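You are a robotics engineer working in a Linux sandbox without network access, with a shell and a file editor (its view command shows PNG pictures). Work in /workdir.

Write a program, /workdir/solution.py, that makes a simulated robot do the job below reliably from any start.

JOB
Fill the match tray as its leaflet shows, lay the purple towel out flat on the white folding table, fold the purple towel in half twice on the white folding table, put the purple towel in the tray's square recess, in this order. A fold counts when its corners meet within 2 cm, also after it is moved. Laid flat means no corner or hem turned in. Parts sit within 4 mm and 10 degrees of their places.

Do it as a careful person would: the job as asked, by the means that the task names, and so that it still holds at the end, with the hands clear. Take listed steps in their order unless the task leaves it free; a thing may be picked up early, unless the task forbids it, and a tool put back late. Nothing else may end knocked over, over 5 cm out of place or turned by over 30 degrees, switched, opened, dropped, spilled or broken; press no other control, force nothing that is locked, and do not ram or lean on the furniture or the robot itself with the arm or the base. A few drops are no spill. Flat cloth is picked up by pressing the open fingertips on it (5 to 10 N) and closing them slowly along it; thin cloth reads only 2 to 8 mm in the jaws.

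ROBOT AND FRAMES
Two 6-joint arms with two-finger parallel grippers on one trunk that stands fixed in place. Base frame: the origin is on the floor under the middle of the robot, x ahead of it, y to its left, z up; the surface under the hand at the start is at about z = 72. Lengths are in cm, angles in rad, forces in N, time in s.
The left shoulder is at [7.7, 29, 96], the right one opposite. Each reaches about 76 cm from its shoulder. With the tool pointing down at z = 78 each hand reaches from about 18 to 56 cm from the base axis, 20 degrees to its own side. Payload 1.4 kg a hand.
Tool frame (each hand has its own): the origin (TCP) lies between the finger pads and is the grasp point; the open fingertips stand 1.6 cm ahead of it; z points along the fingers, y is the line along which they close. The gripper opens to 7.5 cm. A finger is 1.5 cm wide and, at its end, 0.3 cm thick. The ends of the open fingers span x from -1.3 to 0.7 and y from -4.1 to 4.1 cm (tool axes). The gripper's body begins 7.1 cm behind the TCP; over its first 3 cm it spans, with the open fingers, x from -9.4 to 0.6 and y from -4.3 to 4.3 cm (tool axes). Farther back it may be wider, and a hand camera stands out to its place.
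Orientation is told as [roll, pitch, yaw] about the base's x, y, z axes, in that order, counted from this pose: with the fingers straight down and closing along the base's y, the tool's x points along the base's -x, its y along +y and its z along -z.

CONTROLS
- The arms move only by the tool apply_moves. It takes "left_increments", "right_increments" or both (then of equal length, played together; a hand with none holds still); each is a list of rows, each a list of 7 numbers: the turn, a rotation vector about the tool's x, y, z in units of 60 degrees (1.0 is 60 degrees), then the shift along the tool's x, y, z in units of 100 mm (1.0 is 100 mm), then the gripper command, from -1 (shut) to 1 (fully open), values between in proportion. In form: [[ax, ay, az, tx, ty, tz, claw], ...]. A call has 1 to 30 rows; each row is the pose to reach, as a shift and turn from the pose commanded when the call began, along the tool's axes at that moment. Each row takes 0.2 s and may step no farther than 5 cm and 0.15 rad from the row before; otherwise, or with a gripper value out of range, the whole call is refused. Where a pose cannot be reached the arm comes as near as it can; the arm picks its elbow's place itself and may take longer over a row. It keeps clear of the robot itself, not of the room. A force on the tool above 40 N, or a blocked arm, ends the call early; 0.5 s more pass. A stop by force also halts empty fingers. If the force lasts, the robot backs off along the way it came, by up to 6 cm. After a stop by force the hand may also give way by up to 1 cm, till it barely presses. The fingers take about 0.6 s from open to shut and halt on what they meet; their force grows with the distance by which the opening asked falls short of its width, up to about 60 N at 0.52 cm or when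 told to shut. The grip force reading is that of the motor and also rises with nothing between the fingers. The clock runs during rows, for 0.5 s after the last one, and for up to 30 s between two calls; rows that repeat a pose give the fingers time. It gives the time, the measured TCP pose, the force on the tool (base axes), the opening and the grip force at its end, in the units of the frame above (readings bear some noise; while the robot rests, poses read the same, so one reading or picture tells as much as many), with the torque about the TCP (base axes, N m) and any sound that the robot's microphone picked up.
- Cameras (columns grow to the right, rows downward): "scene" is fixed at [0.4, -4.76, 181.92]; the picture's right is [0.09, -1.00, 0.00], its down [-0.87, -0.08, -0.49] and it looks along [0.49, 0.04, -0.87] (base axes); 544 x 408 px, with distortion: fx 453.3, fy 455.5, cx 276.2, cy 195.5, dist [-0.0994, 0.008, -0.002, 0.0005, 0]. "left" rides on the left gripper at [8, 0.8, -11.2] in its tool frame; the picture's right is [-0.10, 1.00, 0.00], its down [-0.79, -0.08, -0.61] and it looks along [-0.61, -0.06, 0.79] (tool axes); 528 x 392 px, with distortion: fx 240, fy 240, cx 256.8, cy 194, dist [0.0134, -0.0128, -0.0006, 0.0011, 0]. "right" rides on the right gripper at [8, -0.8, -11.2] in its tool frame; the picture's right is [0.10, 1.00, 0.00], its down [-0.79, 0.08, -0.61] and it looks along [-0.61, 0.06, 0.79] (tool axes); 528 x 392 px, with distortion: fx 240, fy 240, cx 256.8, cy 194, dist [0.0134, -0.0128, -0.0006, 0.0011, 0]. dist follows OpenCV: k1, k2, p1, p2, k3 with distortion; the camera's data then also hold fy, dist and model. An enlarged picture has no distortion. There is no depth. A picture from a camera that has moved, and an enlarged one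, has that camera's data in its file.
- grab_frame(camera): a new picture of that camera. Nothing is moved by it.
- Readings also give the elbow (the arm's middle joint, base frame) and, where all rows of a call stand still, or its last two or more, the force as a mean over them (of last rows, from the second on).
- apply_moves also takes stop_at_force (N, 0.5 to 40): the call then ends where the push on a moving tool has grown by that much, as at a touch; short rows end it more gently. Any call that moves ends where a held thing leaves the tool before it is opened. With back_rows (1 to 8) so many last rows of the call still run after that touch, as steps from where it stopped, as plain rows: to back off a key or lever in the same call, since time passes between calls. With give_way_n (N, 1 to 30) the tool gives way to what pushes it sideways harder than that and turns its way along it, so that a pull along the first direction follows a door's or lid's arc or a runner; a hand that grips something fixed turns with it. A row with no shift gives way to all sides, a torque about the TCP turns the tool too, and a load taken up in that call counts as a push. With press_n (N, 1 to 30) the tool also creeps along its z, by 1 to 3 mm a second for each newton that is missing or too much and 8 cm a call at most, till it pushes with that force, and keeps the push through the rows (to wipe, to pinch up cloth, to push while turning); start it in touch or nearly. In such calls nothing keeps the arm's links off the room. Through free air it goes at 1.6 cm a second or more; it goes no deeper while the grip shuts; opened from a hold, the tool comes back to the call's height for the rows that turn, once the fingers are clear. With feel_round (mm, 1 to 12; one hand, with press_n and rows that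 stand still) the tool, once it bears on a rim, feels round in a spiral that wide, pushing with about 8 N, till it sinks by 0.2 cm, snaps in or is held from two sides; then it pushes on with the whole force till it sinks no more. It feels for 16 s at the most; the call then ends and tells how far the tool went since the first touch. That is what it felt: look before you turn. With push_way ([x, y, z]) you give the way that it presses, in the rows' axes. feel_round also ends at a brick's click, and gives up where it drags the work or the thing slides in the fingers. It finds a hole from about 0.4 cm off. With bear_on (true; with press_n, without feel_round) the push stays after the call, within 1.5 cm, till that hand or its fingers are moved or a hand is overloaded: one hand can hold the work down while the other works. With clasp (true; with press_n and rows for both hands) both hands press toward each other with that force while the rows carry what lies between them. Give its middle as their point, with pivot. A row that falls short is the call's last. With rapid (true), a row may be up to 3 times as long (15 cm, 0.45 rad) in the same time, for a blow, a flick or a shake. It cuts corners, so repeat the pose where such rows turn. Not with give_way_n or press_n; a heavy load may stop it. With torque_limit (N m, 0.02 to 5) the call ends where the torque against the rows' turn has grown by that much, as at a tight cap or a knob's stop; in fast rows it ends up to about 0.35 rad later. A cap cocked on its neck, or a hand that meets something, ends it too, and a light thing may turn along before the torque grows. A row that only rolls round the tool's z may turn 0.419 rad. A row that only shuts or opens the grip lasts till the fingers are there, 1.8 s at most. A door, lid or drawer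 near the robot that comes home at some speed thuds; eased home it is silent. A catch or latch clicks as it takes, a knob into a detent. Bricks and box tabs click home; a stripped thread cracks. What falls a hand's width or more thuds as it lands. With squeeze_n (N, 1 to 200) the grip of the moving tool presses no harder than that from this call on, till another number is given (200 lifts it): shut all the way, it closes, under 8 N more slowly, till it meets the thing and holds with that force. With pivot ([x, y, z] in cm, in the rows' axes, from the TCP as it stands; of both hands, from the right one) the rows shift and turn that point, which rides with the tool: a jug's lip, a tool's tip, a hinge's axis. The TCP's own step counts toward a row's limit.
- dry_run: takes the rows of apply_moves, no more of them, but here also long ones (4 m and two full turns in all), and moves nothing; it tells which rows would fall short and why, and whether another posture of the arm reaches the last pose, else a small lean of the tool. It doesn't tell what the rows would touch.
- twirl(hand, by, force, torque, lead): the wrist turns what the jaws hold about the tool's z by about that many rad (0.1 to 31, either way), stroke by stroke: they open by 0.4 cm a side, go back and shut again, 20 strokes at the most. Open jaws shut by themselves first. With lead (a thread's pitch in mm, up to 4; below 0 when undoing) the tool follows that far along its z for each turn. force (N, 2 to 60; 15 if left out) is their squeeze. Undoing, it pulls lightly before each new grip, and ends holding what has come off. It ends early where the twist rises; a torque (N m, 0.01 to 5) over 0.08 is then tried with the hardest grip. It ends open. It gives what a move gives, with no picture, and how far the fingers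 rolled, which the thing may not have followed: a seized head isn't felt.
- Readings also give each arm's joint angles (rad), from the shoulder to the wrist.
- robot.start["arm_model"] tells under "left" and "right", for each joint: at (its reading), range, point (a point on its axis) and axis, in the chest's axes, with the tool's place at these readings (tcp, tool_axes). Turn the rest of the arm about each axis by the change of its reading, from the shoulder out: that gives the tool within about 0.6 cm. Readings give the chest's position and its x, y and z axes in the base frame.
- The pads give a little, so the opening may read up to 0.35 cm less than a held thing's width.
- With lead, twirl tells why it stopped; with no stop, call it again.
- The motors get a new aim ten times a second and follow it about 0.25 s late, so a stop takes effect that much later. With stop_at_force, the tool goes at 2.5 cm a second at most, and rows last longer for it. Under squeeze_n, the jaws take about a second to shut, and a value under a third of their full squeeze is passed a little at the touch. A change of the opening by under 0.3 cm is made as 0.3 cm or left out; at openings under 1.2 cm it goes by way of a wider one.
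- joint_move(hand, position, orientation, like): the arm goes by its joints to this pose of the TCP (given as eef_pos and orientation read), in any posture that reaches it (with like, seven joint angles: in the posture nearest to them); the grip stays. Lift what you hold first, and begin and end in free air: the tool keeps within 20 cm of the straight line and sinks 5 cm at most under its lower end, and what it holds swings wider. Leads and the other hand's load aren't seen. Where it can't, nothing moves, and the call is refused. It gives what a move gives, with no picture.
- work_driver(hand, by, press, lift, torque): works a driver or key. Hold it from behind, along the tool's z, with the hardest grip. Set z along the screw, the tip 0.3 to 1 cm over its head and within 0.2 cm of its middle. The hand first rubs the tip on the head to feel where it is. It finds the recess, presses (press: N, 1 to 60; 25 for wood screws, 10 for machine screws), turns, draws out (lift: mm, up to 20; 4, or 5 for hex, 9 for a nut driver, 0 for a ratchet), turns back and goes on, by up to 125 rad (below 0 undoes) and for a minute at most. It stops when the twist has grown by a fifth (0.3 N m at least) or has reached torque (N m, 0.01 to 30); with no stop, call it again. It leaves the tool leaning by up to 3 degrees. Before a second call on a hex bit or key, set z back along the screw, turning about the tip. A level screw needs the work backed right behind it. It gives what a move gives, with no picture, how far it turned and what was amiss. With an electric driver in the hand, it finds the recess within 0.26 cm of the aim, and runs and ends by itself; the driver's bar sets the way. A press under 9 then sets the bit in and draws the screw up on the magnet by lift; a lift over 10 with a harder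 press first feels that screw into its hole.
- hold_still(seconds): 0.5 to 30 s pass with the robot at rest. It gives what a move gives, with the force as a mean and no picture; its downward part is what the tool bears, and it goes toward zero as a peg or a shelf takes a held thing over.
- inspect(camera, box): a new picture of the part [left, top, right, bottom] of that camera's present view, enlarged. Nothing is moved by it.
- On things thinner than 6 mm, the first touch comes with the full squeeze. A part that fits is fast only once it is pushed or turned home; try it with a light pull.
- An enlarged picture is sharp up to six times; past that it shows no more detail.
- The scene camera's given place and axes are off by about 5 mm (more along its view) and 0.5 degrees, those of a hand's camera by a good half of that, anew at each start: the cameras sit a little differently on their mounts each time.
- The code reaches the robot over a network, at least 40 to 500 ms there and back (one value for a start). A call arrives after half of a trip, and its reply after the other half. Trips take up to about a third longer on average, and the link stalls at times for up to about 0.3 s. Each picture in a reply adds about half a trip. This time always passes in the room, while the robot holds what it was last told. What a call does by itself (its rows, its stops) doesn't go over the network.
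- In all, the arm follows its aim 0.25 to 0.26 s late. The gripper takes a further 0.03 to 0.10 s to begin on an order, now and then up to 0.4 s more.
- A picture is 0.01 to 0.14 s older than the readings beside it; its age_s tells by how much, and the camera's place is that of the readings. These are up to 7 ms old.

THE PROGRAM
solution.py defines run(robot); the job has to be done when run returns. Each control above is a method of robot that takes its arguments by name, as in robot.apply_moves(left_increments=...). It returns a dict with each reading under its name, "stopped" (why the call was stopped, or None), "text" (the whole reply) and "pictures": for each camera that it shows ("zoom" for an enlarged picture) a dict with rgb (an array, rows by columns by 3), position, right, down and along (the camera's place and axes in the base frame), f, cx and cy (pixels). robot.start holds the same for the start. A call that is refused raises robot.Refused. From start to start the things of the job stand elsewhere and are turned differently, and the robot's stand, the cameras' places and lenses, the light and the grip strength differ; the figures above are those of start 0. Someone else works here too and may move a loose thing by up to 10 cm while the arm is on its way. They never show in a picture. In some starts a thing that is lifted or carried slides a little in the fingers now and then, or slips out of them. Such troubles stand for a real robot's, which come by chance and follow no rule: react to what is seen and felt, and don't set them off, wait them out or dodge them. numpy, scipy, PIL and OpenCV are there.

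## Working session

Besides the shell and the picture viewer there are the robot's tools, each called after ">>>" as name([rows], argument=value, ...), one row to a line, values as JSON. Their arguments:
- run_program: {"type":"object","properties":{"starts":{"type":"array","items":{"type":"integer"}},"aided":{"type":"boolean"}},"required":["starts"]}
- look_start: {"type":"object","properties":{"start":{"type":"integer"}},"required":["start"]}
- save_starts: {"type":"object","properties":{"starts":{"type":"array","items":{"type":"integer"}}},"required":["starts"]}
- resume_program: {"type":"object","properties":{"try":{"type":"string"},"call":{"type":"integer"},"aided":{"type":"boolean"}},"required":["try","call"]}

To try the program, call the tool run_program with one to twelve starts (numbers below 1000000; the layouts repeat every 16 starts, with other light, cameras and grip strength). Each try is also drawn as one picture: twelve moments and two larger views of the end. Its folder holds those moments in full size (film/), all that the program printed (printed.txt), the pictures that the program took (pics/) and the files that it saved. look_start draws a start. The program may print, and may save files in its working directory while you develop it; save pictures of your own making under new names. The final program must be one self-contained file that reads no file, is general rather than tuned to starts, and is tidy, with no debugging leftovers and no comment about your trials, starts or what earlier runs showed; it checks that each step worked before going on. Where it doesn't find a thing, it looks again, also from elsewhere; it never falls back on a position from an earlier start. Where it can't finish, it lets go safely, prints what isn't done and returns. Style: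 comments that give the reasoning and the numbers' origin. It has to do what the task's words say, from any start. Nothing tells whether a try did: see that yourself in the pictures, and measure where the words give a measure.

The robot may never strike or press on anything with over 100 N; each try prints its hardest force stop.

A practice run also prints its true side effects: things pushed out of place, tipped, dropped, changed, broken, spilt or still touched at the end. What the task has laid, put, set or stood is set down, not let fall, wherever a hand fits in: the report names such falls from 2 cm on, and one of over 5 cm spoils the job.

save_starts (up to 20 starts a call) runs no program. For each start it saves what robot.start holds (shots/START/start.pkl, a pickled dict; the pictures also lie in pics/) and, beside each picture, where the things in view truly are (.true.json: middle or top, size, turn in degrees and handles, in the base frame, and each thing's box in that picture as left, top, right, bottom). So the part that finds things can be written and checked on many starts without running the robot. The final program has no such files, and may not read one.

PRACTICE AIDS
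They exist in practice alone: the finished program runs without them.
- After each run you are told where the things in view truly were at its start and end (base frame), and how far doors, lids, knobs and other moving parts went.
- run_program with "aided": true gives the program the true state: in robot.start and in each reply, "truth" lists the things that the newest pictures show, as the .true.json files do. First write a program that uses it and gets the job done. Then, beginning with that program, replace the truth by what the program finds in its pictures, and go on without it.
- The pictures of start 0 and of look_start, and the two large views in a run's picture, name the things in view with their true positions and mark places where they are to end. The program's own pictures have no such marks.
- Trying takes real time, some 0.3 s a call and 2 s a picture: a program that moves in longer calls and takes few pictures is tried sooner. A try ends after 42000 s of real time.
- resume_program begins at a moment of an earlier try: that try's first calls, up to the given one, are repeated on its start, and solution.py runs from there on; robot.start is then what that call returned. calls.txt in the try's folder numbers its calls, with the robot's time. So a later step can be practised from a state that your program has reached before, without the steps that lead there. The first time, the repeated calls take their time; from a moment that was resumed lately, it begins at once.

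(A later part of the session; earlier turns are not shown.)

```bash
cd /workdir; wc -l src/*.py; cat src/80_towel.py
```

```text
   227 src/10_base.py
   326 src/20_rig.py
   364 src/30_tray.py
   192 src/40_parts.py
   497 src/50_fill.py
   126 src/60_outline.py
   307 src/70_cloth.py
   397 src/80_towel.py
    34 src/90_main.py
   111 src/base.py
    46 src/dev.py
    87 src/dev2.py
  2714 total


# ------------------------------------------------------------------------------------------ the towel's three steps

HANG = 25.5     # fingertips this high over the table hold the towel by two corners just clear of it
# In the second fold the inner layer takes the shorter way, and ends pi * LAYER, 1.7 cm, past the outer one. The first
# fold makes up for most of that: its upper hem lies 0.8 cm short by itself, and is set this far toward the end that stays.
SHEAR = 0.45
ROUNDS = 16     # looks at the towel, each followed by one step; the job usually takes five or six
ASIDE = 5.0     # a pinch leaves a crease that would curl a corner for good, so hems are pinched this far from their ends


class Figure:
    """The towel lying as an oblong, with the axes ahead and left that are nearest to the robot's own."""

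    def __init__(self, corners):
        self.middle = corners.mean(0)
        edges = np.roll(corners, -1, 0) - corners
        self.ahead = max((unit(k * (edges[i] - edges[i + 2])) for i in (0, 1) for k in (1, -1)), key=lambda way: way[0])
        self.left = np.cross(UP, self.ahead)
        self.corners = {(i, j): corners[(corners @ (i * self.ahead + j * self.left)).argmax()]
                        for i in (1, -1) for j in (1, -1)}
        self.depths = [norm(self.corners[1, j] - self.corners[-1, j]) for j in (1, -1)]
        self.widths = [norm(self.corners[i, 1] - self.corners[i, -1]) for i in (1, -1)]

    @staticmethod
    def upright(middle, half, yaw):
        return Figure(square_about(middle, half, yaw)[[0, 2, 3, 1]])

    def hem(self, i, j, aside=ASIDE, edges=2):
        """The grasp on the far (i = 1) or near (-1) hem, beside its left (j = 1) or right (-1) corner."""
        return Grasp(self.corners[i, j], [i * self.ahead, j * self.left][:edges], 1, aside)

    def side(self, j, layers):
        """The grasp in the middle of a stack's left or right side."""
        return Grasp(self.corners[-1, j], [j * self.left, -self.ahead], layers, np.mean(self.depths) / 2)

    def shows(self, folds):
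        """Whether its size is that of the towel after so many folds. A fold that is 2 cm off adds 1 cm to the half."""
        whole, half = (TOWEL - 1.4, TOWEL + 2.0), (TOWEL / 2 - 1.3, TOWEL / 2 + 1.6)
        return all(low < size < high for sizes, (low, high) in
                   ((self.depths, half if folds else whole), (self.widths, half if folds == 2 else whole)) for size in sizes)


class Towel:
    """The work on the towel. folds tells how far it has got: None, 0 (laid flat), 1 or 2."""

    def __init__(self, table):
        self.table, self.rig = table, table.rig
        self.hands = dict(zip(self.rig.arms.values(), (1, -1)))     # each arm's own side
        self.middle, self.folds, self.tried = table.tray.point(10, 30, TABLE), None, []
        area = table.tray.point(0, 44, TABLE)
        views = list(itertools.islice(table.views_of(area, 42), 1))
        self.rig.park(*self.hands, clear=square_about(area, 16))
        self.chart, self.bare = bare_table(self.rig.look(), *views, towel_too=True)
        self.site = self.find_site()

    def room(self, points):
        """How far the bare table reaches around these points."""
        return sample(self.bare, self.chart.pixels(points))

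    def find_site(self):
        """The place for the flat towel: on bare table, clear of the shelf, each corner in easy reach of its arm."""
        def cost(site):
            points = square_about(at(site, TABLE), TOWEL / 2, site[2], 9)
            reach = max(norm(points[i, :2] - SHOULDER[side][:2]) for i, side in ((80, 'left'), (72, 'right')))
            # The towel lands up to 2.5 cm off, and on its right a finger has to come down beside it later.
            free = self.room(points).reshape(9, 9)
            return (3 * max(0, 2.5 - free.min()) + 1.5 * max(0, 4.5 - free[:5, 0].min()) + 0.3 * max(0, reach - 54)
                    + 2 * max(0, reach - 61) + max(0, 26.5 - points[:, 0].min()) + 3 * abs(site[2])
                    + max(0, self.table.first_tray.local(points)[:, 0].max() + 5 - LEAFLET))

        x, y, yaw = min(itertools.product(range(36, 48), range(-10, 36), np.arange(-40, 41, 8) * DEG), key=cost)
        return Figure.upright(np.array([x, y, TABLE]), TOWEL / 2, yaw)

    def see(self):
        """The towel's figure, if it lies as an oblong, and the holds for spreading it.

        The hands' cameras help out where the scene camera shows neither a whole oblong nor a good hold.
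        """
        table, rig, holds = self.table, self.rig, []
        rig.park(*self.hands, clear=square_about(self.middle, 16))
        found = towel_middle(rig.look())
        for arm in self.hands:
            found = found or search_with_hand(rig, arm, towel_middle)
        if not found:
            raise Trouble('the towel was not found')
        self.middle = found[0]
        for view in itertools.chain([rig.look(None, square_about(self.middle, 17), 2.0)], table.views_of(self.middle, 42, 20)):
            view.hidden = table.covered(view, table.parts)
            outline = Outline([view], self.middle, 28, 2 ** (self.folds or 0))
            corners = outline.oblong()
            holds += self.holds_for(outline)
            if corners is not None and outline.seen.mean() > 0.93:
                return Figure(corners), holds
            if self.folds is None and outline.seen.all() and outline.area < 580 and max(holds, default=[0])[0] > 0.5:
                break
        return None, holds

    # ---- laying it flat

    def holds_for(self, outline):
        """Pairs of grasps by which the towel may open out, and single ones, as (promise, a tie-break, grasps).

        Best are two neighbouring corners, a hem's length apart; then a corner and the other end of what shows of its
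        hem. Either leaves the two trailing corners free for the next round. A heap can also be towed by one corner,
        which draws it out and into reach, but would spoil a towel that is mostly open. What has been tried promises less.
        """
        tips, count, options = outline.tips(), len(outline.points), []
        towing = 0.03 + ramp(outline.area, 430, 300)

        def beside(i, sense):
            """The grasp on the hem that leaves a tip forward (1) or backward (-1), if enough of that hem shows."""
            corner, run = tips[i][1], outline.hem(i, sense)
            along = unit(at(outline.points[(i + sense * min(run, 80)) % count], TABLE) - corner)
            # A short hem has to leave room for both hands.
            return run >= 55 and Grasp(corner, [sense * np.cross(along, UP), -along], 1, np.interp(run, (140, 200), (3, ASIDE)))

        corners = {i: Grasp(place, sides) for i, (_, place, sides) in tips.items()}
        for i, (likeness, corner, _) in tips.items():
            options.append((0.1 * towing * likeness, [corners[i]]))
            for j in tips:
                between = tips[j][1] - corner
                if not 12 < norm(between) < TOWEL + 1.5:
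                    continue
                # Neighbouring corners have the cloth to one side of them; a hold across the middle leaves it doubled.
                promise = (math.sqrt((likeness + 0.05) * (tips[j][0] + 0.05)) * (0.4 + ramp(norm(between), 20, 24.5))
                           * ramp(cross(unit(between), outline.middle - corner), 0, 5) ** 2)
                for first, second in itertools.product((beside(i, 1), corners[i]), (beside(j, -1), corners[j])):
                    if first and second and promise > 0.02:
                        options.append((promise * (1 - 0.15 * (first.diagonal + second.diagonal)), [first, second]))
            for sense in 1, -1:
                run = outline.hem(i, sense)
                if run >= 100:
                    first = beside(i, sense)
                    spot = at(outline.points[(i + sense * min(run - 15, round(10 * (TOWEL - ASIDE)))) % count], TABLE)
                    options += [(likeness * run / 380, [first, Grasp(spot, first.sides[:1])]),
                                (towing * likeness * run / 450, [first])]
        return [(promise * 0.85 ** sum(norm(grasp.spot - old) < 4 for grasp in hold for old in self.tried), id(hold), hold)
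                for promise, hold in options]

    def plan_spread(self, hold):
        """How the hands can take the towel by these grasps and lay it on the site, never turning it over; or None.

        Returns (cost, their first axes, their last axes, the grasps, the grasps at the end, the way of the laying).
        """
        site, options = self.site, []
        for arms, i in itertools.product(itertools.permutations(self.hands, len(hold)), (1, -1)):
            starts = {arm: hold[arms.index(arm)] for arm in self.hands if arm in arms}
            left, right = (list(starts.values())[k].point for k in (0, -1))
            ends = {arm: site.hem(i, self.hands[arm], start.aside, len(start.sides)) for arm, start in starts.items()}
            way, plan, extra = i * site.ahead, None, 0.0
            if len(hold) == 1:
                goal = ends[arms[0]].point
                pull = unit(goal - left)
                plan = norm(goal - left) > 10 and transfer(self.table, starts, ends, self.towing, 40, 60)
                # A tow back across the heap would only roll it over; and what trails should end on the site.
                extra = 4 * pull @ hold[0].inward + norm(goal - 14 * pull - site.middle) / 3
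            elif i * cross(left - right, self.middle - right) > 0:
                # Cloth on the robot's side of the hands is laid down outward, the hands ending at the far edge.
                # They stay as far apart as they are. One that holds a plain hem takes all of the shortfall.
                loose = [arm for arm, grasp in starts.items() if len(grasp.sides) == 1] or list(starts)
                shortfall = np.subtract(*(math.dist(*(grasp.spot for grasp in each.values())) for each in (ends, starts)))
                for arm in loose:
                    ends[arm] = ends[arm].shifted(-shortfall / len(loose) * self.hands[arm] * site.left)
                plan = transfer(self.table, starts, ends, functools.partial(self.raising, way), 40, 70)
            if plan:
                options.append((plan[0] + extra, *plan[1:], starts, ends, way))
        return min(options, key=lambda option: option[0], default=None)

    @staticmethod
    def towing(starts, ends):
        """The curve that drags the heap over the table by one corner; sideways at first, to get round the ball rest."""
        return lambda t: {arm: (start + (ends[arm][0] - start) * [t ** 1.6, t, t] + min(2.0, 20 * t, 20 - 20 * t) * UP,
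                                blend(R, ends[arm][1], t)) for arm, (start, R) in starts.items()}

    @staticmethod
    def raising(way, starts, ends):
        """The curve from the pinches up to where the towel hangs, ready to be laid down along way to the ends."""
        (middle, across), (goal, onward) = (
            (np.mean(points, 0), (points[0] - points[-1]) * [1, 1, 0])
            for points in ([point for point, _ in stops.values()] for stops in (starts, ends)))
        # The laying is 31 cm long, so that it drags the towel's trailing edge straight; the shelf may cut it short.
        goal = goal - min(31.0, (goal[0] - 20.5) / max(way[0], 0.1)) * way
        turn = wrap(heading(onward) - heading(across))

        def curve(t):
            centre = at(middle + t * t * (goal - middle), middle[2] + (TABLE + HANG - middle[2]) * t * (2 - t))
            return {arm: (centre + sign * (0.5 - 0.02 * t) * rot([0, 0, t * t * turn]) @ across,
                          blend(starts[arm][1], ends[arm][1], t)) for arm, sign in zip(starts, (1, -1))}

        return curve

    def spread(self, holds):
        """One round of laying flat, by the most promising hold that the arms can take."""
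        rig = self.rig
        plan = next(filter(None, (self.plan_spread(hold) for *_, hold in sorted(holds, reverse=True))), None)
        if plan is None:
            raise Trouble('no place on the towel could be reached')
        _, first, last, starts, ends, way = plan
        before, self.tried = self.tried, self.tried + 4 * [grasp.spot for grasp in starts.values()]
        pinch(rig, starts, first)
        stops = {arm: ends[arm].held(R) for arm, R in last.items()}
        route = self.towing if len(starts) == 1 else functools.partial(self.raising, way)
        curve = route({arm: (tip_of(arm), arm.pose[1]) for arm in starts}, stops)
        follow(rig, curve, 4, 0.0, 0.08)
        self.tried = []
        follow(rig, curve, 18, 0.08)
        if len(starts) == 2:
            self.lay(curve(1.0), stops)
            self.tried = before[-4:] + [tip_of(arm) for arm in ends]
        self.middle = self.site.middle
        release(rig, {arm: end.shifted(tip_of(arm) - stops[arm][0]) for arm, end in ends.items()}, last)

    def lay(self, aloft, stops):
        """Pulls the hanging towel taut, and lays it down, dragging it after the hands to their stops."""
        top, goal = (np.mean([point for point, _ in each.values()], 0) for each in (aloft, stops))

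        def hands(centre, span):
            return {arm: (centre + self.hands[arm] * span / 2 * self.site.left, R) for arm, (_, R) in stops.items()}

        span = asked = math.dist(*map(tip_of, stops))
        # The arms are springs: once the cloth is taut they lag, and 8 mm of that is a pull of 2 to 4 N.
        while asked - span < 0.8 and asked < TOWEL + 2:
            asked += 1.3
            follow(self.rig, lambda t: hands(top, span + t * (asked - span)), 3)
            span = math.dist(*map(tip_of, stops))
        # The trailing edge first brushes the table, which flips a curled corner back before it can be caught under.
        follow(self.rig, lambda t: hands(at(top + min(1.0, t / 0.9) * (goal - top),
                                            TABLE + np.interp(t, (0, 0.3, 0.86, 1), (HANG, HANG - 5, 1.3, 0.5))), span), 26)

    # ---- folding it

    @staticmethod
    def arch(starts, ends):
        """The curve of a fold. It rises at 55 degrees: any steeper, it would pull the half that stays after it."""
        return lambda t: {arm: (start + t * (ends[arm][0] - start)
                                + 0.45 * norm(ends[arm][0] - start) * math.sin(math.pi * t) * UP, blend(R, ends[arm][1], t))
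                          for arm, (start, R) in starts.items()}

    def fold(self, figure):
        """Folds the far half onto the near one with both hands, or then the right half onto the left one with one hand.

        The pinched spot goes to its mirror image. Returns False if the arms can't do that where the towel lies.
        """
        rig, ahead, left = self.rig, figure.ahead, figure.left
        if self.folds == 0:
            if self.room(figure.corners[-1, -1] + TOWEL / 4 * ahead) < min(1.2, self.room(self.site.corners[-1, -1]) - 2):
                return False    # the second fold's outer finger would come down on something
            starts, targets = ({arm: figure.hem(i, j) for arm, j in self.hands.items()} for i in (1, -1))
            # Cloth doesn't shear, so the upper layer can only be set aside by turning it about the crease's middle.
            # A hem that is let go unrolls 2.5 mm past the mirror image.
            across, aims = ahead, {arm: (0.25 + j * SHEAR * (1 - 2 * ASIDE / TOWEL)) * ahead
                                   + SHEAR * (1 - 2 * BITE[1] / TOWEL) * left for arm, j in self.hands.items()}
        else:
            arm = rig.arms['left']
            starts, targets = {arm: figure.side(-1, 2)}, {arm: figure.side(1, 2)}
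            across, aims = left, {arm: 0.6 * left}
        lift = (2 ** self.folds * LAYER + 0.15) * UP
        plan = transfer(self.table, starts, {arm: target.shifted(lift) for arm, target in targets.items()}, self.arch,
                        30, 9, mirrored=True)
        if not plan:
            return False
        _, first, last = plan
        bites = pinch(rig, starts, first)
        held = {arm: (tip_of(arm), arm.pose[1]) for arm in starts}

        def ends():
            result = {}
            for arm, target in targets.items():
                p, R = target.pose(last[arm], target.shut)
                spot = target.point + bites[arm] - 2 * (bites[arm] @ across) * across + aims[arm]
                result[arm] = target.shifted(at(spot - p - R @ target.finger(last[arm], target.shut), 0.0) + lift)
            return result

        def curve():
            return self.arch(held, {arm: end.held(last[arm]) for arm, end in ends().items()})

        follow(rig, curve(), 4, 0.0, 0.1)
        follow(rig, curve(), 16, 0.1, 0.8)
        targets = {arm: target.found_by(rig, arm) or target for arm, target in targets.items()}
        follow(rig, curve(), 7, 0.8, 0.98)
        trim(rig, {arm: (*end.pose(last[arm], end.shut), 0.0) for arm, end in ends().items()})
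        release(rig, ends(), last)
        self.folds += 1
        return True

    def corners_meet(self, figure):
        return True

    # ---- putting it in the tray

    @staticmethod
    def sledging(arm, start, end, scooped, first, last):
        """The curve that draws the packet along behind its raised crease, from the fingertips' pose scooped.

        Hanging free, its layers would swing apart. 4.5 cm up, the leading edge clears the ball rest and the tray's rim.
        """
        (origin, R0), (goal, R1) = scooped, end.held(last)
        length = norm(goal - origin)
        knots = np.array([origin, origin - length / 4 * start.inward, goal + length / 2 * end.inward, goal])

        def curve(t):
            place = np.array([(1 - t) ** 3, 3 * t * (1 - t) ** 2, 3 * t * t * (1 - t), t ** 3]) @ knots
            gone = norm((place - origin)[:2])
            rise = min(1.0, gone / 3, norm((place - goal)[:2]) / 7)
            R = blend(blend(R0, start.held(first)[1], ramp(gone, 2, 10)), R1, ramp(t, 0.25, 0.75))
            return {arm: (at(place, place[2] + rise * (TABLE + 4.5 - place[2])), R)}

        return curve

    def plan_stow(self, arm, figure):
        """The grasps and the hand's axes at both ends of the packet's way, as (start, end, first, last).

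        The hand stays square to the packet. Its tilt and the packet's place in the recess, where there are 2.5 cm to
        spare, are chosen so that it passes between the shelf and the balls.
        """
        table, tray, start, yaw = self.table, self.table.tray, figure.side(-1, 4), heading(figure.ahead)
        turn = rot([0, 0, tray.yaw - yaw])
        for tilt, shift in sorted(itertools.product(range(-12, 37, 4), np.arange(-3, 4) * 0.5),
                                  key=lambda choice: abs(choice[0] - 6) / 10 + abs(choice[1])):
            end = Grasp(tray.point(RECESS_U + shift, 0, TRAY_FLOOR) + turn @ (start.point - figure.middle),
                        [turn @ side for side in start.sides], 4, start.aside)
            first, last = attitude(yaw, tilt * DEG), attitude(tray.yaw, tilt * DEG)
            p, R, _ = start.scooping(first, 2.2, 1.1)
            poses = [(p, R, 1.1), start.scooping(first, -1.2, 4.0)]
            poses += [(*end.pose(last, end.wide + 0.9, lift), end.wide + 0.9) for lift in (0, HOVER)]
            if (all(arm.slack(p, R) > 0.02 and table.clearance(p + gripper_points(arm, gap) @ R.T, None, False) > 0.5
                    for p, R, gap in poses)
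                    and passable(table, self.sledging(arm, start, end, (p + R @ pad(R), R), first, last))):
                return start, end, first, last
        raise Trouble('the recess is out of reach')

    def stow(self, figure):
        """Takes the packet by its last crease, where no layer can slip out or shift, and lays it in the recess."""
        table, rig, arm = self.table, self.rig, self.rig.arms['right']
        pose = table.lookout(arm, table.tray.point(0, 0), 34)
        if pose:
            rig.go(arm, *pose, OPEN)
            table.update_tray(arm)
        start, end, first, last = self.plan_stow(arm, figure)
        scoop(rig, arm, start, first)
        curve = self.sledging(arm, start, end, (tip_of(arm), arm.pose[1]), first, last)
        follow(rig, curve, 8, 0.0, 0.15)
        follow(rig, curve, 30, 0.15)
        release(rig, {arm: end}, {arm: last})
        self.middle = table.tray.point(RECESS_U, 0, TRAY_FLOOR)

    def stowed(self):
        """Whether a hand's picture shows the packet inside the recess, no larger than it should be."""
        for view in self.table.views_of(self.middle, 30, 13):
            outline = Outline([self.table.measure_tray(view) or view], self.middle, 16, 4)
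            if outline.area > 100 and outline.seen.mean() > 0.9:
                inside = self.table.tray.local(np.c_[outline.points, np.zeros(len(outline.points))])[:, :2] - (RECESS_U, 0)
                sizes = cv2.minAreaRect(outline.points.astype(np.float32))[1]
                return (abs(inside) < np.add(RECESS_HALF, 0.3)).all() and max(sizes) < TOWEL / 2 + 3
        return False

    def put_down(self):
        """After a mishap: whatever the shut jaws may still hold is laid down across the site, and let go."""
        rig, site = self.rig, self.site
        arms = [arm for arm in self.hands if arm.opening == 0]
        if not arms:
            return
        tips = {arm: tip_of(arm) for arm in arms}
        middle = np.mean(list(tips.values()), 0)
        if middle[2] > TABLE + 7:
            side = math.copysign(1, (middle - site.middle) @ site.ahead)
            for place in at(site.middle + 5 * side * site.ahead, middle[2]), at(site.middle - 8 * side * site.ahead, TABLE + 2):
                rig.move(in_step({arm: (*tip_pose(arm, at(tips[arm] - middle + place, place[2]), arm.pose[1]), 0.0)
                                  for arm in arms}, 2.0), touching=True)
        else:
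            rig.move(in_step({arm: (*tip_pose(arm, at(tips[arm], min(tips[arm][2], TABLE + 3)), arm.pose[1]), 0.0)
                              for arm in arms}, 1.0), touching=True)
        # A rolled hand rises as it opens, or its lower finger would push on the table.
        for rises in {arm: 2.3 * abs(arm.pose[1][2, 1]) for arm in arms}, dict.fromkeys(arms, HOVER):
            rig.move(in_step({arm: (arm.pose[0] + rises[arm] * UP, arm.pose[1], 4.5) for arm in arms}, 0.8), touching=True)

    def work(self):
        """Looks, and does the next step that the towel's shape allows. A shape that is wrong is laid flat anew."""
        for _ in range(ROUNDS):
            figure, holds = self.see()
            self.folds = next((folds for folds in (self.folds or 0, 0) if figure and figure.shows(folds)), None)
            try:
                if self.folds and not self.corners_meet(figure):
                    self.folds = None
                if self.folds == 2:
                    self.stow(figure)
                    if not self.stowed():
                        raise Trouble('the towel does not lie neatly in the recess')
                    return
                if self.folds is None or not self.fold(figure):
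                    self.folds = None
                    self.spread(holds)
            except (Mishap, self.rig.robot.Refused):
                self.put_down()
        raise Trouble('the towel would not ' + ('lie flat' if self.folds is None else 'stay folded'))
```

```bash
cd /workdir; cat src/70_cloth.py
```

```text
# ----------------------------------------------------------------------------------------------- handling cloth

# By the number of layers: how far inside the rim the inner finger presses, and how much higher than on one layer it
# stands there. Bent up into the jaws, a loose layer falls 0.8 cm short of the one above, so two need more bite.
# Four are scooped up at a crease, and these numbers only tell how they are laid down.
BITE, RISE = {1: 2.7, 2: 3.5, 4: 2.2}, {1: 0.0, 2: 0.45, 4: 1.3}
BESIDE = 0.6        # the outer finger comes down this far outside the rim
SQUASHED = 0.3      # what one layer reads in the shut jaws, and under a pressing fingertip
PRESS = 6.5         # N; the task asks for 5 to 10
SCOOP = 58 * DEG    # a finger pushed along the table jams unless it leans by more than the angle of friction, about 45
GUARD = 2.5         # the robot stops arms that come about this near to each other
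HOVER = 6.0         # from this height a hand's camera sees 2.5 cm past the place where the fingers will come down


class Mishap(Exception):
    """The cloth was not caught or has slipped, or an arm was stopped on its way."""


def pad(R):
    """The point, in the tool's axes, where the shut fingertips meet the table."""
    return np.array([0.1 + 0.55 * np.clip(-R[2, 0] / 0.15, -1, 1), 0.0, TIP])


def tip_pose(arm, point, R):
    R = arm.eased(point - R @ pad(R), R)
    return point - R @ pad(R), R


def tip_of(arm):
    p, R, _ = arm.pose
    return p + R @ pad(R)


class Grasp:
    """A place where the jaws straddle the cloth's rim: a corner or a spot on a hem, with the ways that the edges face.

    With aside, the fingers take the first of a corner's edges that far from the corner.
    """

    def __init__(self, point, sides, layers=1, aside=0.0, bite=None):
        self.point, self.sides, self.layers, self.aside = point, sides, layers, aside
        self.diagonal = len(sides) == 2 and not aside
        self.inward = -unit(sum(sides) if self.diagonal else sides[0])
        self.yaw = heading(self.inward) + math.pi / 2       # of a hand that closes straight across the rim
        self.bite = bite or BITE[layers]
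        self.wide, self.shut = self.bite + BESIDE, layers * SQUASHED
        self.rim = point - aside * sides[-1]
        self.spot = self.rim + self.bite * self.inward      # where the inner finger presses

    def shifted(self, step, deeper=0.0):
        return Grasp(self.point + step, self.sides, self.layers, self.aside, self.bite + deeper)

    def span(self, R):
        """The opening that puts the outer finger beside the cloth; jaws that are askew to a hem need more."""
        return self.wide if self.diagonal else self.wide / max(0.7, abs(R[:, 1] @ self.inward))

    def finger(self, R, opening):
        """The inner fingertip, which is the one on the cloth, in the tool's axes."""
        return pad(R) + [0, math.copysign(opening / 2, R[:, 1] @ self.inward), 0]

    def pose(self, R, opening, lift=0.0):
        """The tool's pose with the inner fingertip on the cloth, given the hand's axes with level jaws.

        On a stack the hand rolls, so that the outer fingertip still reaches the table and gets under the last layer.
        """
        way, rise = math.copysign(1, R[:, 1] @ self.inward) * R[:, 1], RISE[self.layers]
        rolled = rot(math.asin(rise / max(opening, rise + 1.3)) * np.cross(way, UP)) @ R
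        # Jaws that are askew to a corner's diagonal still have to cross it inside the cloth.
        inner = self.rim + 1.7 * (self.inward - (self.inward @ way) * way) + self.bite * way if self.diagonal else self.spot
        return inner + (rise + SQUASHED + lift) * UP - rolled @ self.finger(R, opening), rolled

    def scooping(self, R, inside, opening, lift=0.0):
        """The tool's pose and opening with the hand rolled far over and its lower fingertip that far inside the rim."""
        rolled = rot(SCOOP * np.cross(self.inward, UP)) @ R
        lower = self.rim + inside * self.inward + (SQUASHED + lift) * UP
        return lower - rolled @ (self.finger(R, opening) * [1, -1, 1]), rolled, opening

    def held(self, R):
        """The shut fingertips' place and the tool's axes."""
        p, rolled = self.pose(R, self.shut)
        return p + rolled @ pad(rolled), rolled

    def stances(self, table, arm, freedom):
        """How an arm can pinch here, within freedom (degrees) of closing straight across: (cost, turn, tilt, axes)."""
        body = gripper_points(arm, self.wide)
        upper = np.tile(body[:, 2] < -4, 3)
        for turn, tilt in itertools.product(range(0, 360, 10), (-15, -7, 2, 10, 18, 25, 31, 36, 41)):
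            askew, R = abs(wrap(turn, 180)), attitude(self.yaw + turn * DEG, tilt * DEG)
            if askew > freedom or arm.slack(*self.pose(R, self.wide)) < 0.05:
                continue
            poses = [self.pose(R, self.wide), self.pose(R, self.shut), self.pose(R, self.wide, HOVER)]
            slack, points = min(arm.slack(*pose) for pose in poses), np.concatenate([p + body @ axes.T for p, axes in poses])
            # All but the fingers stay above the ball rest, which is 1.2 cm high, and the tray.
            room = min(table.clearance(points, None, False), table.clearance(points[upper]) - 0.9)
            if slack > 0.05 and room > 0.6:
                yield askew / 40 + ((tilt - 10) / 26) ** 2 + 2 * max(0, 0.25 - slack) + max(0, 1.2 - room), turn, tilt, R

    def found_by(self, rig, arm):
        """The same grasp, measured again by a hand that is over it; None if that hand doesn't see the rim there."""
        outline = Outline([rig.look(arm, [self.point, self.rim], 5.5)], self.rim, 7.0 + self.aside / 2, self.layers)
        point = outline.locate(self.point, self.sides, self.aside)
        if point is None:
            # A corner that is not square, or half hidden by the heap, still shows as the rim's outermost point.
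            offsets = outline.points[outline.seen] - self.rim[:2]
            near = offsets[np.linalg.norm(offsets, axis=1) < 1.5]
            if not len(near):
                return None
            point = self.point + at(near[(near @ self.inward[:2] + 0.5 * np.linalg.norm(near, axis=1)).argmin()], 0)
        return self.shifted(point - self.point)


def spacing(poses):
    """How near two arms in these poses, {arm: (place, axes)}, come to each other."""
    if len(poses) < 2 or math.dist(*(pose[0] for pose in poses.values())) > 55:
        return 20.0
    clouds = []
    for arm, (p, R, *_) in poses.items():
        joints = arm.skeleton(arm.joints(p, R)[0])[0]
        clouds.append(np.r_[np.linspace(joints[0], joints[1], 6), np.linspace(joints[1], joints[2], 6)[1:], joints[3:4],
                            p + gripper_points(arm, 3.0) @ R.T])
    # The links are 10 cm thick; the robot's own guard gives the upper arms, with their motors, a wider berth.
    radii = np.pad([7.0] * 6 + [5.0] * 6, (0, len(clouds[0]) - 12))
    return (cdist(*clouds) - radii - radii[:, None]).min()


def in_turns(paths):
    """Times the arms' rows, together or one after the other, so that they keep apart: (least spacing, rows)."""
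    longest, options = max(map(len, paths.values())), []
    for late in None, *paths:
        waits = {arm: longest - len(rows) if late is None else longest * (arm is late) for arm, rows in paths.items()}
        timed = {arm: [arm.pose] * waits[arm] + rows for arm, rows in paths.items()}
        options.append((min(spacing({arm: rows[min(i, len(rows) - 1)] for arm, rows in timed.items()})
                            for i in range(3, 2 * longest + 3)), timed))
        if options[-1][0] > GUARD:
            break
    return max(options, key=lambda option: option[0])


def passable(table, curve):
    """Whether the arms can take the fingertips along curve(t) -> {arm: (point, axes)}."""
    for t in np.linspace(1, 0.1, 10):
        poses = {arm: tip_pose(arm, *stop) for arm, stop in curve(t).items()}
        if spacing(poses) < GUARD or any(
                arm.slack(p, R) < -0.01 or table.clearance(p + gripper_points(arm, 0.0) @ R.T, None, False) < 0.6
                for arm, (p, R) in poses.items()):
            return False
    return True


def cheapest(options, count):
    """The cheapest ways to pick one option, (cost, ...), for each arm, {arm: options}: (cost, {arm: the rest of it})."""
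    picks = heapq.nsmallest(count, itertools.product(*options.values()), key=lambda pick: sum(one[0] for one in pick))
    return [(sum(one[0] for one in pick), {arm: one[1:] for arm, one in zip(options, pick)}) for pick in picks]


def transfer(table, starts, ends, route, freedom, leeway, mirrored=False):
    """The best way to pinch the cloth at starts and lay it down at ends, each {arm: Grasp}, or None.

    The hands turn as the cloth does and keep their tilt, within leeway (degrees); in a fold, mirrored, it passes under the other finger.
    route makes the curve between the fingertips' poses at both ends. Returns (cost, first axes, last axes).
    """
    def clear(grasps, choices, count):
        """A few of the cheapest choices in which the arms keep apart, low and lifted."""
        return itertools.islice(((cost, pick) for cost, pick in cheapest(choices, count) if all(
            spacing({arm: grasps[arm].pose(pick[arm][0], grasps[arm].shut, lift) for arm in pick}) > GUARD + 0.5
            for lift in (0, HOVER))), 0, count // 50, 3)

    options = {}
    for arm, start in starts.items():
        firsts, options[arm] = list(start.stances(table, arm, freedom)), []
        lasts = list(ends[arm].stances(table, arm, freedom + leeway)) if firsts else []
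        for cost, turn, tilt, R in firsts:
            twists = [math.hypot(wrap(last[1] - (180 - turn if mirrored else turn), 360), last[2] - tilt) for last in lasts]
            # The hand takes the shorter way round, which must not lead through the stop of its roll joint.
            onward = [(0.6 * last[0] + twist / 30, last[3]) for last, twist in zip(lasts, twists) if twist <= leeway
                      and abs(swivel(arm, ends[arm].point, last[3]) - swivel(arm, start.point, R)) < 170 * DEG]
            if onward:
                options[arm].append((cost + min(one[0] for one in onward), R, onward))
        if not options[arm]:
            return None
    for cost, pick in clear(starts, options, 1800):
        for _, last in clear(ends, {arm: onward for arm, (_, onward) in pick.items()}, 600):
            axes = [{arm: one[0] for arm, one in choice.items()} for choice in (pick, last)]
            held = [{arm: grasps[arm].held(R) for arm, R in each.items()} for grasps, each in zip((starts, ends), axes)]
            if passable(table, route(*held)):
                return cost, *axes
    return None


def swivel(arm, point, R):
    """The hand's yaw, counted on through the turret and the roll joint without ever wrapping round."""
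    radial = heading(point - SHOULDER[arm.side])
    return radial + wrap(hand_yaw(R) - radial)


def blend(R0, R1, t):
    return R0 @ rot(t * rotvec(R0.T @ R1))


def follow(rig, curve, rows, start=0.0, end=1.0):
    """Takes the fingertips that hold the cloth along a curve, or a part of it."""
    stops = [curve(start + t * (end - start)) for t in ease(np.arange(1, rows + 1) / rows)]
    paths = {arm: [(*tip_pose(arm, *stop[arm]), 0.0) for stop in stops] for arm in stops[0]}
    if rig.move(paths, touching=True) or any(arm.gap < SQUASHED / 2 or norm(tip_of(arm) - point) > 3
                                             for arm, (point, _) in stops[-1].items()):
        raise Mishap


def in_step(stops, step):
    """Rows that take several arms to their stops, {arm: (place, axes, opening)}, in the same time."""
    count = max(len(arm.path(stop, step=step, rows=2)) for arm, stop in stops.items())
    return {arm: arm.path(stop, step=step, rows=count) for arm, stop in stops.items()}


def trim(rig, stops):
    """Takes out the last millimetres by which friction leaves the arms off their stops."""
    for _ in range(2):
        if all(norm(arm.pose[0] - stop[0]) < 0.17 for arm, stop in stops.items()):
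            break
        rig.move(in_step(stops, 0.4), touching=True)


def approach(rig, stops):
    """Brings the hands to their stops over the cloth; where their ways would cross, first to places farther apart."""
    rig.park(*(arm for arm in rig.arms.values() if len(stops) == 2 or arm not in stops))
    for arm in stops:
        rig.renew(arm)
    middle = np.mean([stop[0] for stop in stops.values()], 0)
    for apart in 0.0, 4.0, 8.0:
        paths = {arm: rig.over(arm, p + apart * unit(p - middle), *rest) for arm, (p, *rest) in stops.items()}
        least, paths = in_turns(paths)
        if least > GUARD - 0.5:
            break
    if least < GUARD - 0.5 or rig.move(paths) or apart and rig.move(in_step(stops, 2.0)):
        raise Mishap


def pinch(rig, grasps, axes):
    """Hovers, looks, presses the open fingertips on the cloth and closes them slowly; a hand that misses tries deeper.

    The inner finger stays where it is and the outer one sweeps the rim up against it, so the towel isn't dragged.
    Returns for each arm the step from the grasp's point, as its camera saw it, to where the inner finger came down.
    """
    def stops(lift):
        return {arm: (*grasp.pose(axes[arm], grasp.span(axes[arm]), lift), grasp.span(axes[arm]))
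                for arm, grasp in grasps.items()}

    def pressing(arm, opening, share):
        grasp = grasps[arm]
        force = -share * (PRESS + 0.8 * (grasp.layers - 1)) * UP
        return (*arm.pushing(*grasp.pose(axes[arm], max(opening, grasp.shut)), force), opening)

    approach(rig, stops(HOVER))
    bites = {}
    for _ in range(2):
        grasps = {arm: grasp.found_by(rig, arm) for arm, grasp in grasps.items()}
        if None in grasps.values():
            break
        spans = {arm: stop[2] for arm, stop in stops(0.0).items()}
        rig.move(in_step(stops(1.3), 1.6), touching=True)
        trim(rig, stops(1.3))
        rig.move(in_step(stops(0.3), 0.4), touching=True)
        rig.move({arm: [pressing(arm, spans[arm], share) for share in (0, 0.35, 0.7, 1)] for arm in grasps}, True)
        for arm, grasp in grasps.items():
            bites[arm] = at(arm.pose[0] + arm.pose[1] @ grasp.finger(axes[arm], spans[arm]) - grasp.point, 0.0)
        # The gripper takes steps of 3 mm or more only, and none under 1.2 cm but the last.
        count = int((min(spans.values()) - 1.3) / 0.33) + 1
        if rig.move({arm: [pressing(arm, opening, 1) for opening in (*np.linspace(spans[arm], 1.3, count)[1:], 0, 0, 0)]
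                     for arm in grasps}, True, squeeze_n=200):
            break
        grasps = {arm: grasp.shifted(0.0, 0.7) for arm, grasp in grasps.items() if arm.gap < 0.6 * SQUASHED}
        if not grasps:
            return bites
        rig.move(in_step(stops(HOVER), 1.2), touching=True)
    raise Mishap


def scoop(rig, arm, grasp, R):
    """Slides one fingertip along the table under a stack's crease while the other closes down on it.

    A pinch would bend the stack up into the jaws, which draws the upper layers out of line.
    """
    approach(rig, {arm: (*grasp.pose(R, 4.0, HOVER), 4.0)})
    grasp = grasp.found_by(rig, arm)
    if grasp is None or rig.move({arm: arm.path(*(grasp.scooping(R, -1.2, 4.0, lift) for lift in (3.5, 0.6)), step=1.6)}):
        raise Mishap
    p, rolled, _ = grasp.scooping(R, -1.2, 4.0)
    rig.move({arm: [(*arm.pushing(p, rolled, -force * UP), 4.0) for force in (0, 1.5, 3)]}, touching=True)
    touch = np.clip(arm.pose[0][2] - p[2], -0.4, 0.4)
    # The upper fingertip comes down 2.8 cm inside the rim, and the lower one passes under it.
    rows = [grasp.scooping(R, inside, 4.0, touch) for inside in np.linspace(-1.2, 2.8 - 4.0 * math.cos(SCOOP), 6)]
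    rows += [(*grasp.scooping(R, 2.8 - max(opening, 1.1) * math.cos(SCOOP), max(opening, 1.1), touch)[:2], opening)
             for opening in (*np.linspace(4.0, 1.6, 8)[1:], 0, 0, 0)]
    if rig.move({arm: [(*arm.pushing(p, axes, -1.5 * UP), opening) for p, axes, opening in rows]}, True,
                squeeze_n=200) or arm.gap < 2 * SQUASHED:
        raise Mishap


def release(rig, grasps, axes):
    """The pinch in reverse: one finger stays on the cloth while the other backs away, so that the rim can unroll."""
    like = next(iter(grasps.values()))
    openings = np.arange(max(1.3, like.shut + 0.5), like.wide + 0.9, 0.45)
    rig.move({arm: [(*grasp.pose(axes[arm], opening), opening) for opening in openings] for arm, grasp in grasps.items()},
             touching=True)
    rig.move(in_step({arm: (*grasp.pose(axes[arm], openings[-1], HOVER), openings[-1]) for arm, grasp in grasps.items()}, 1.5))
```

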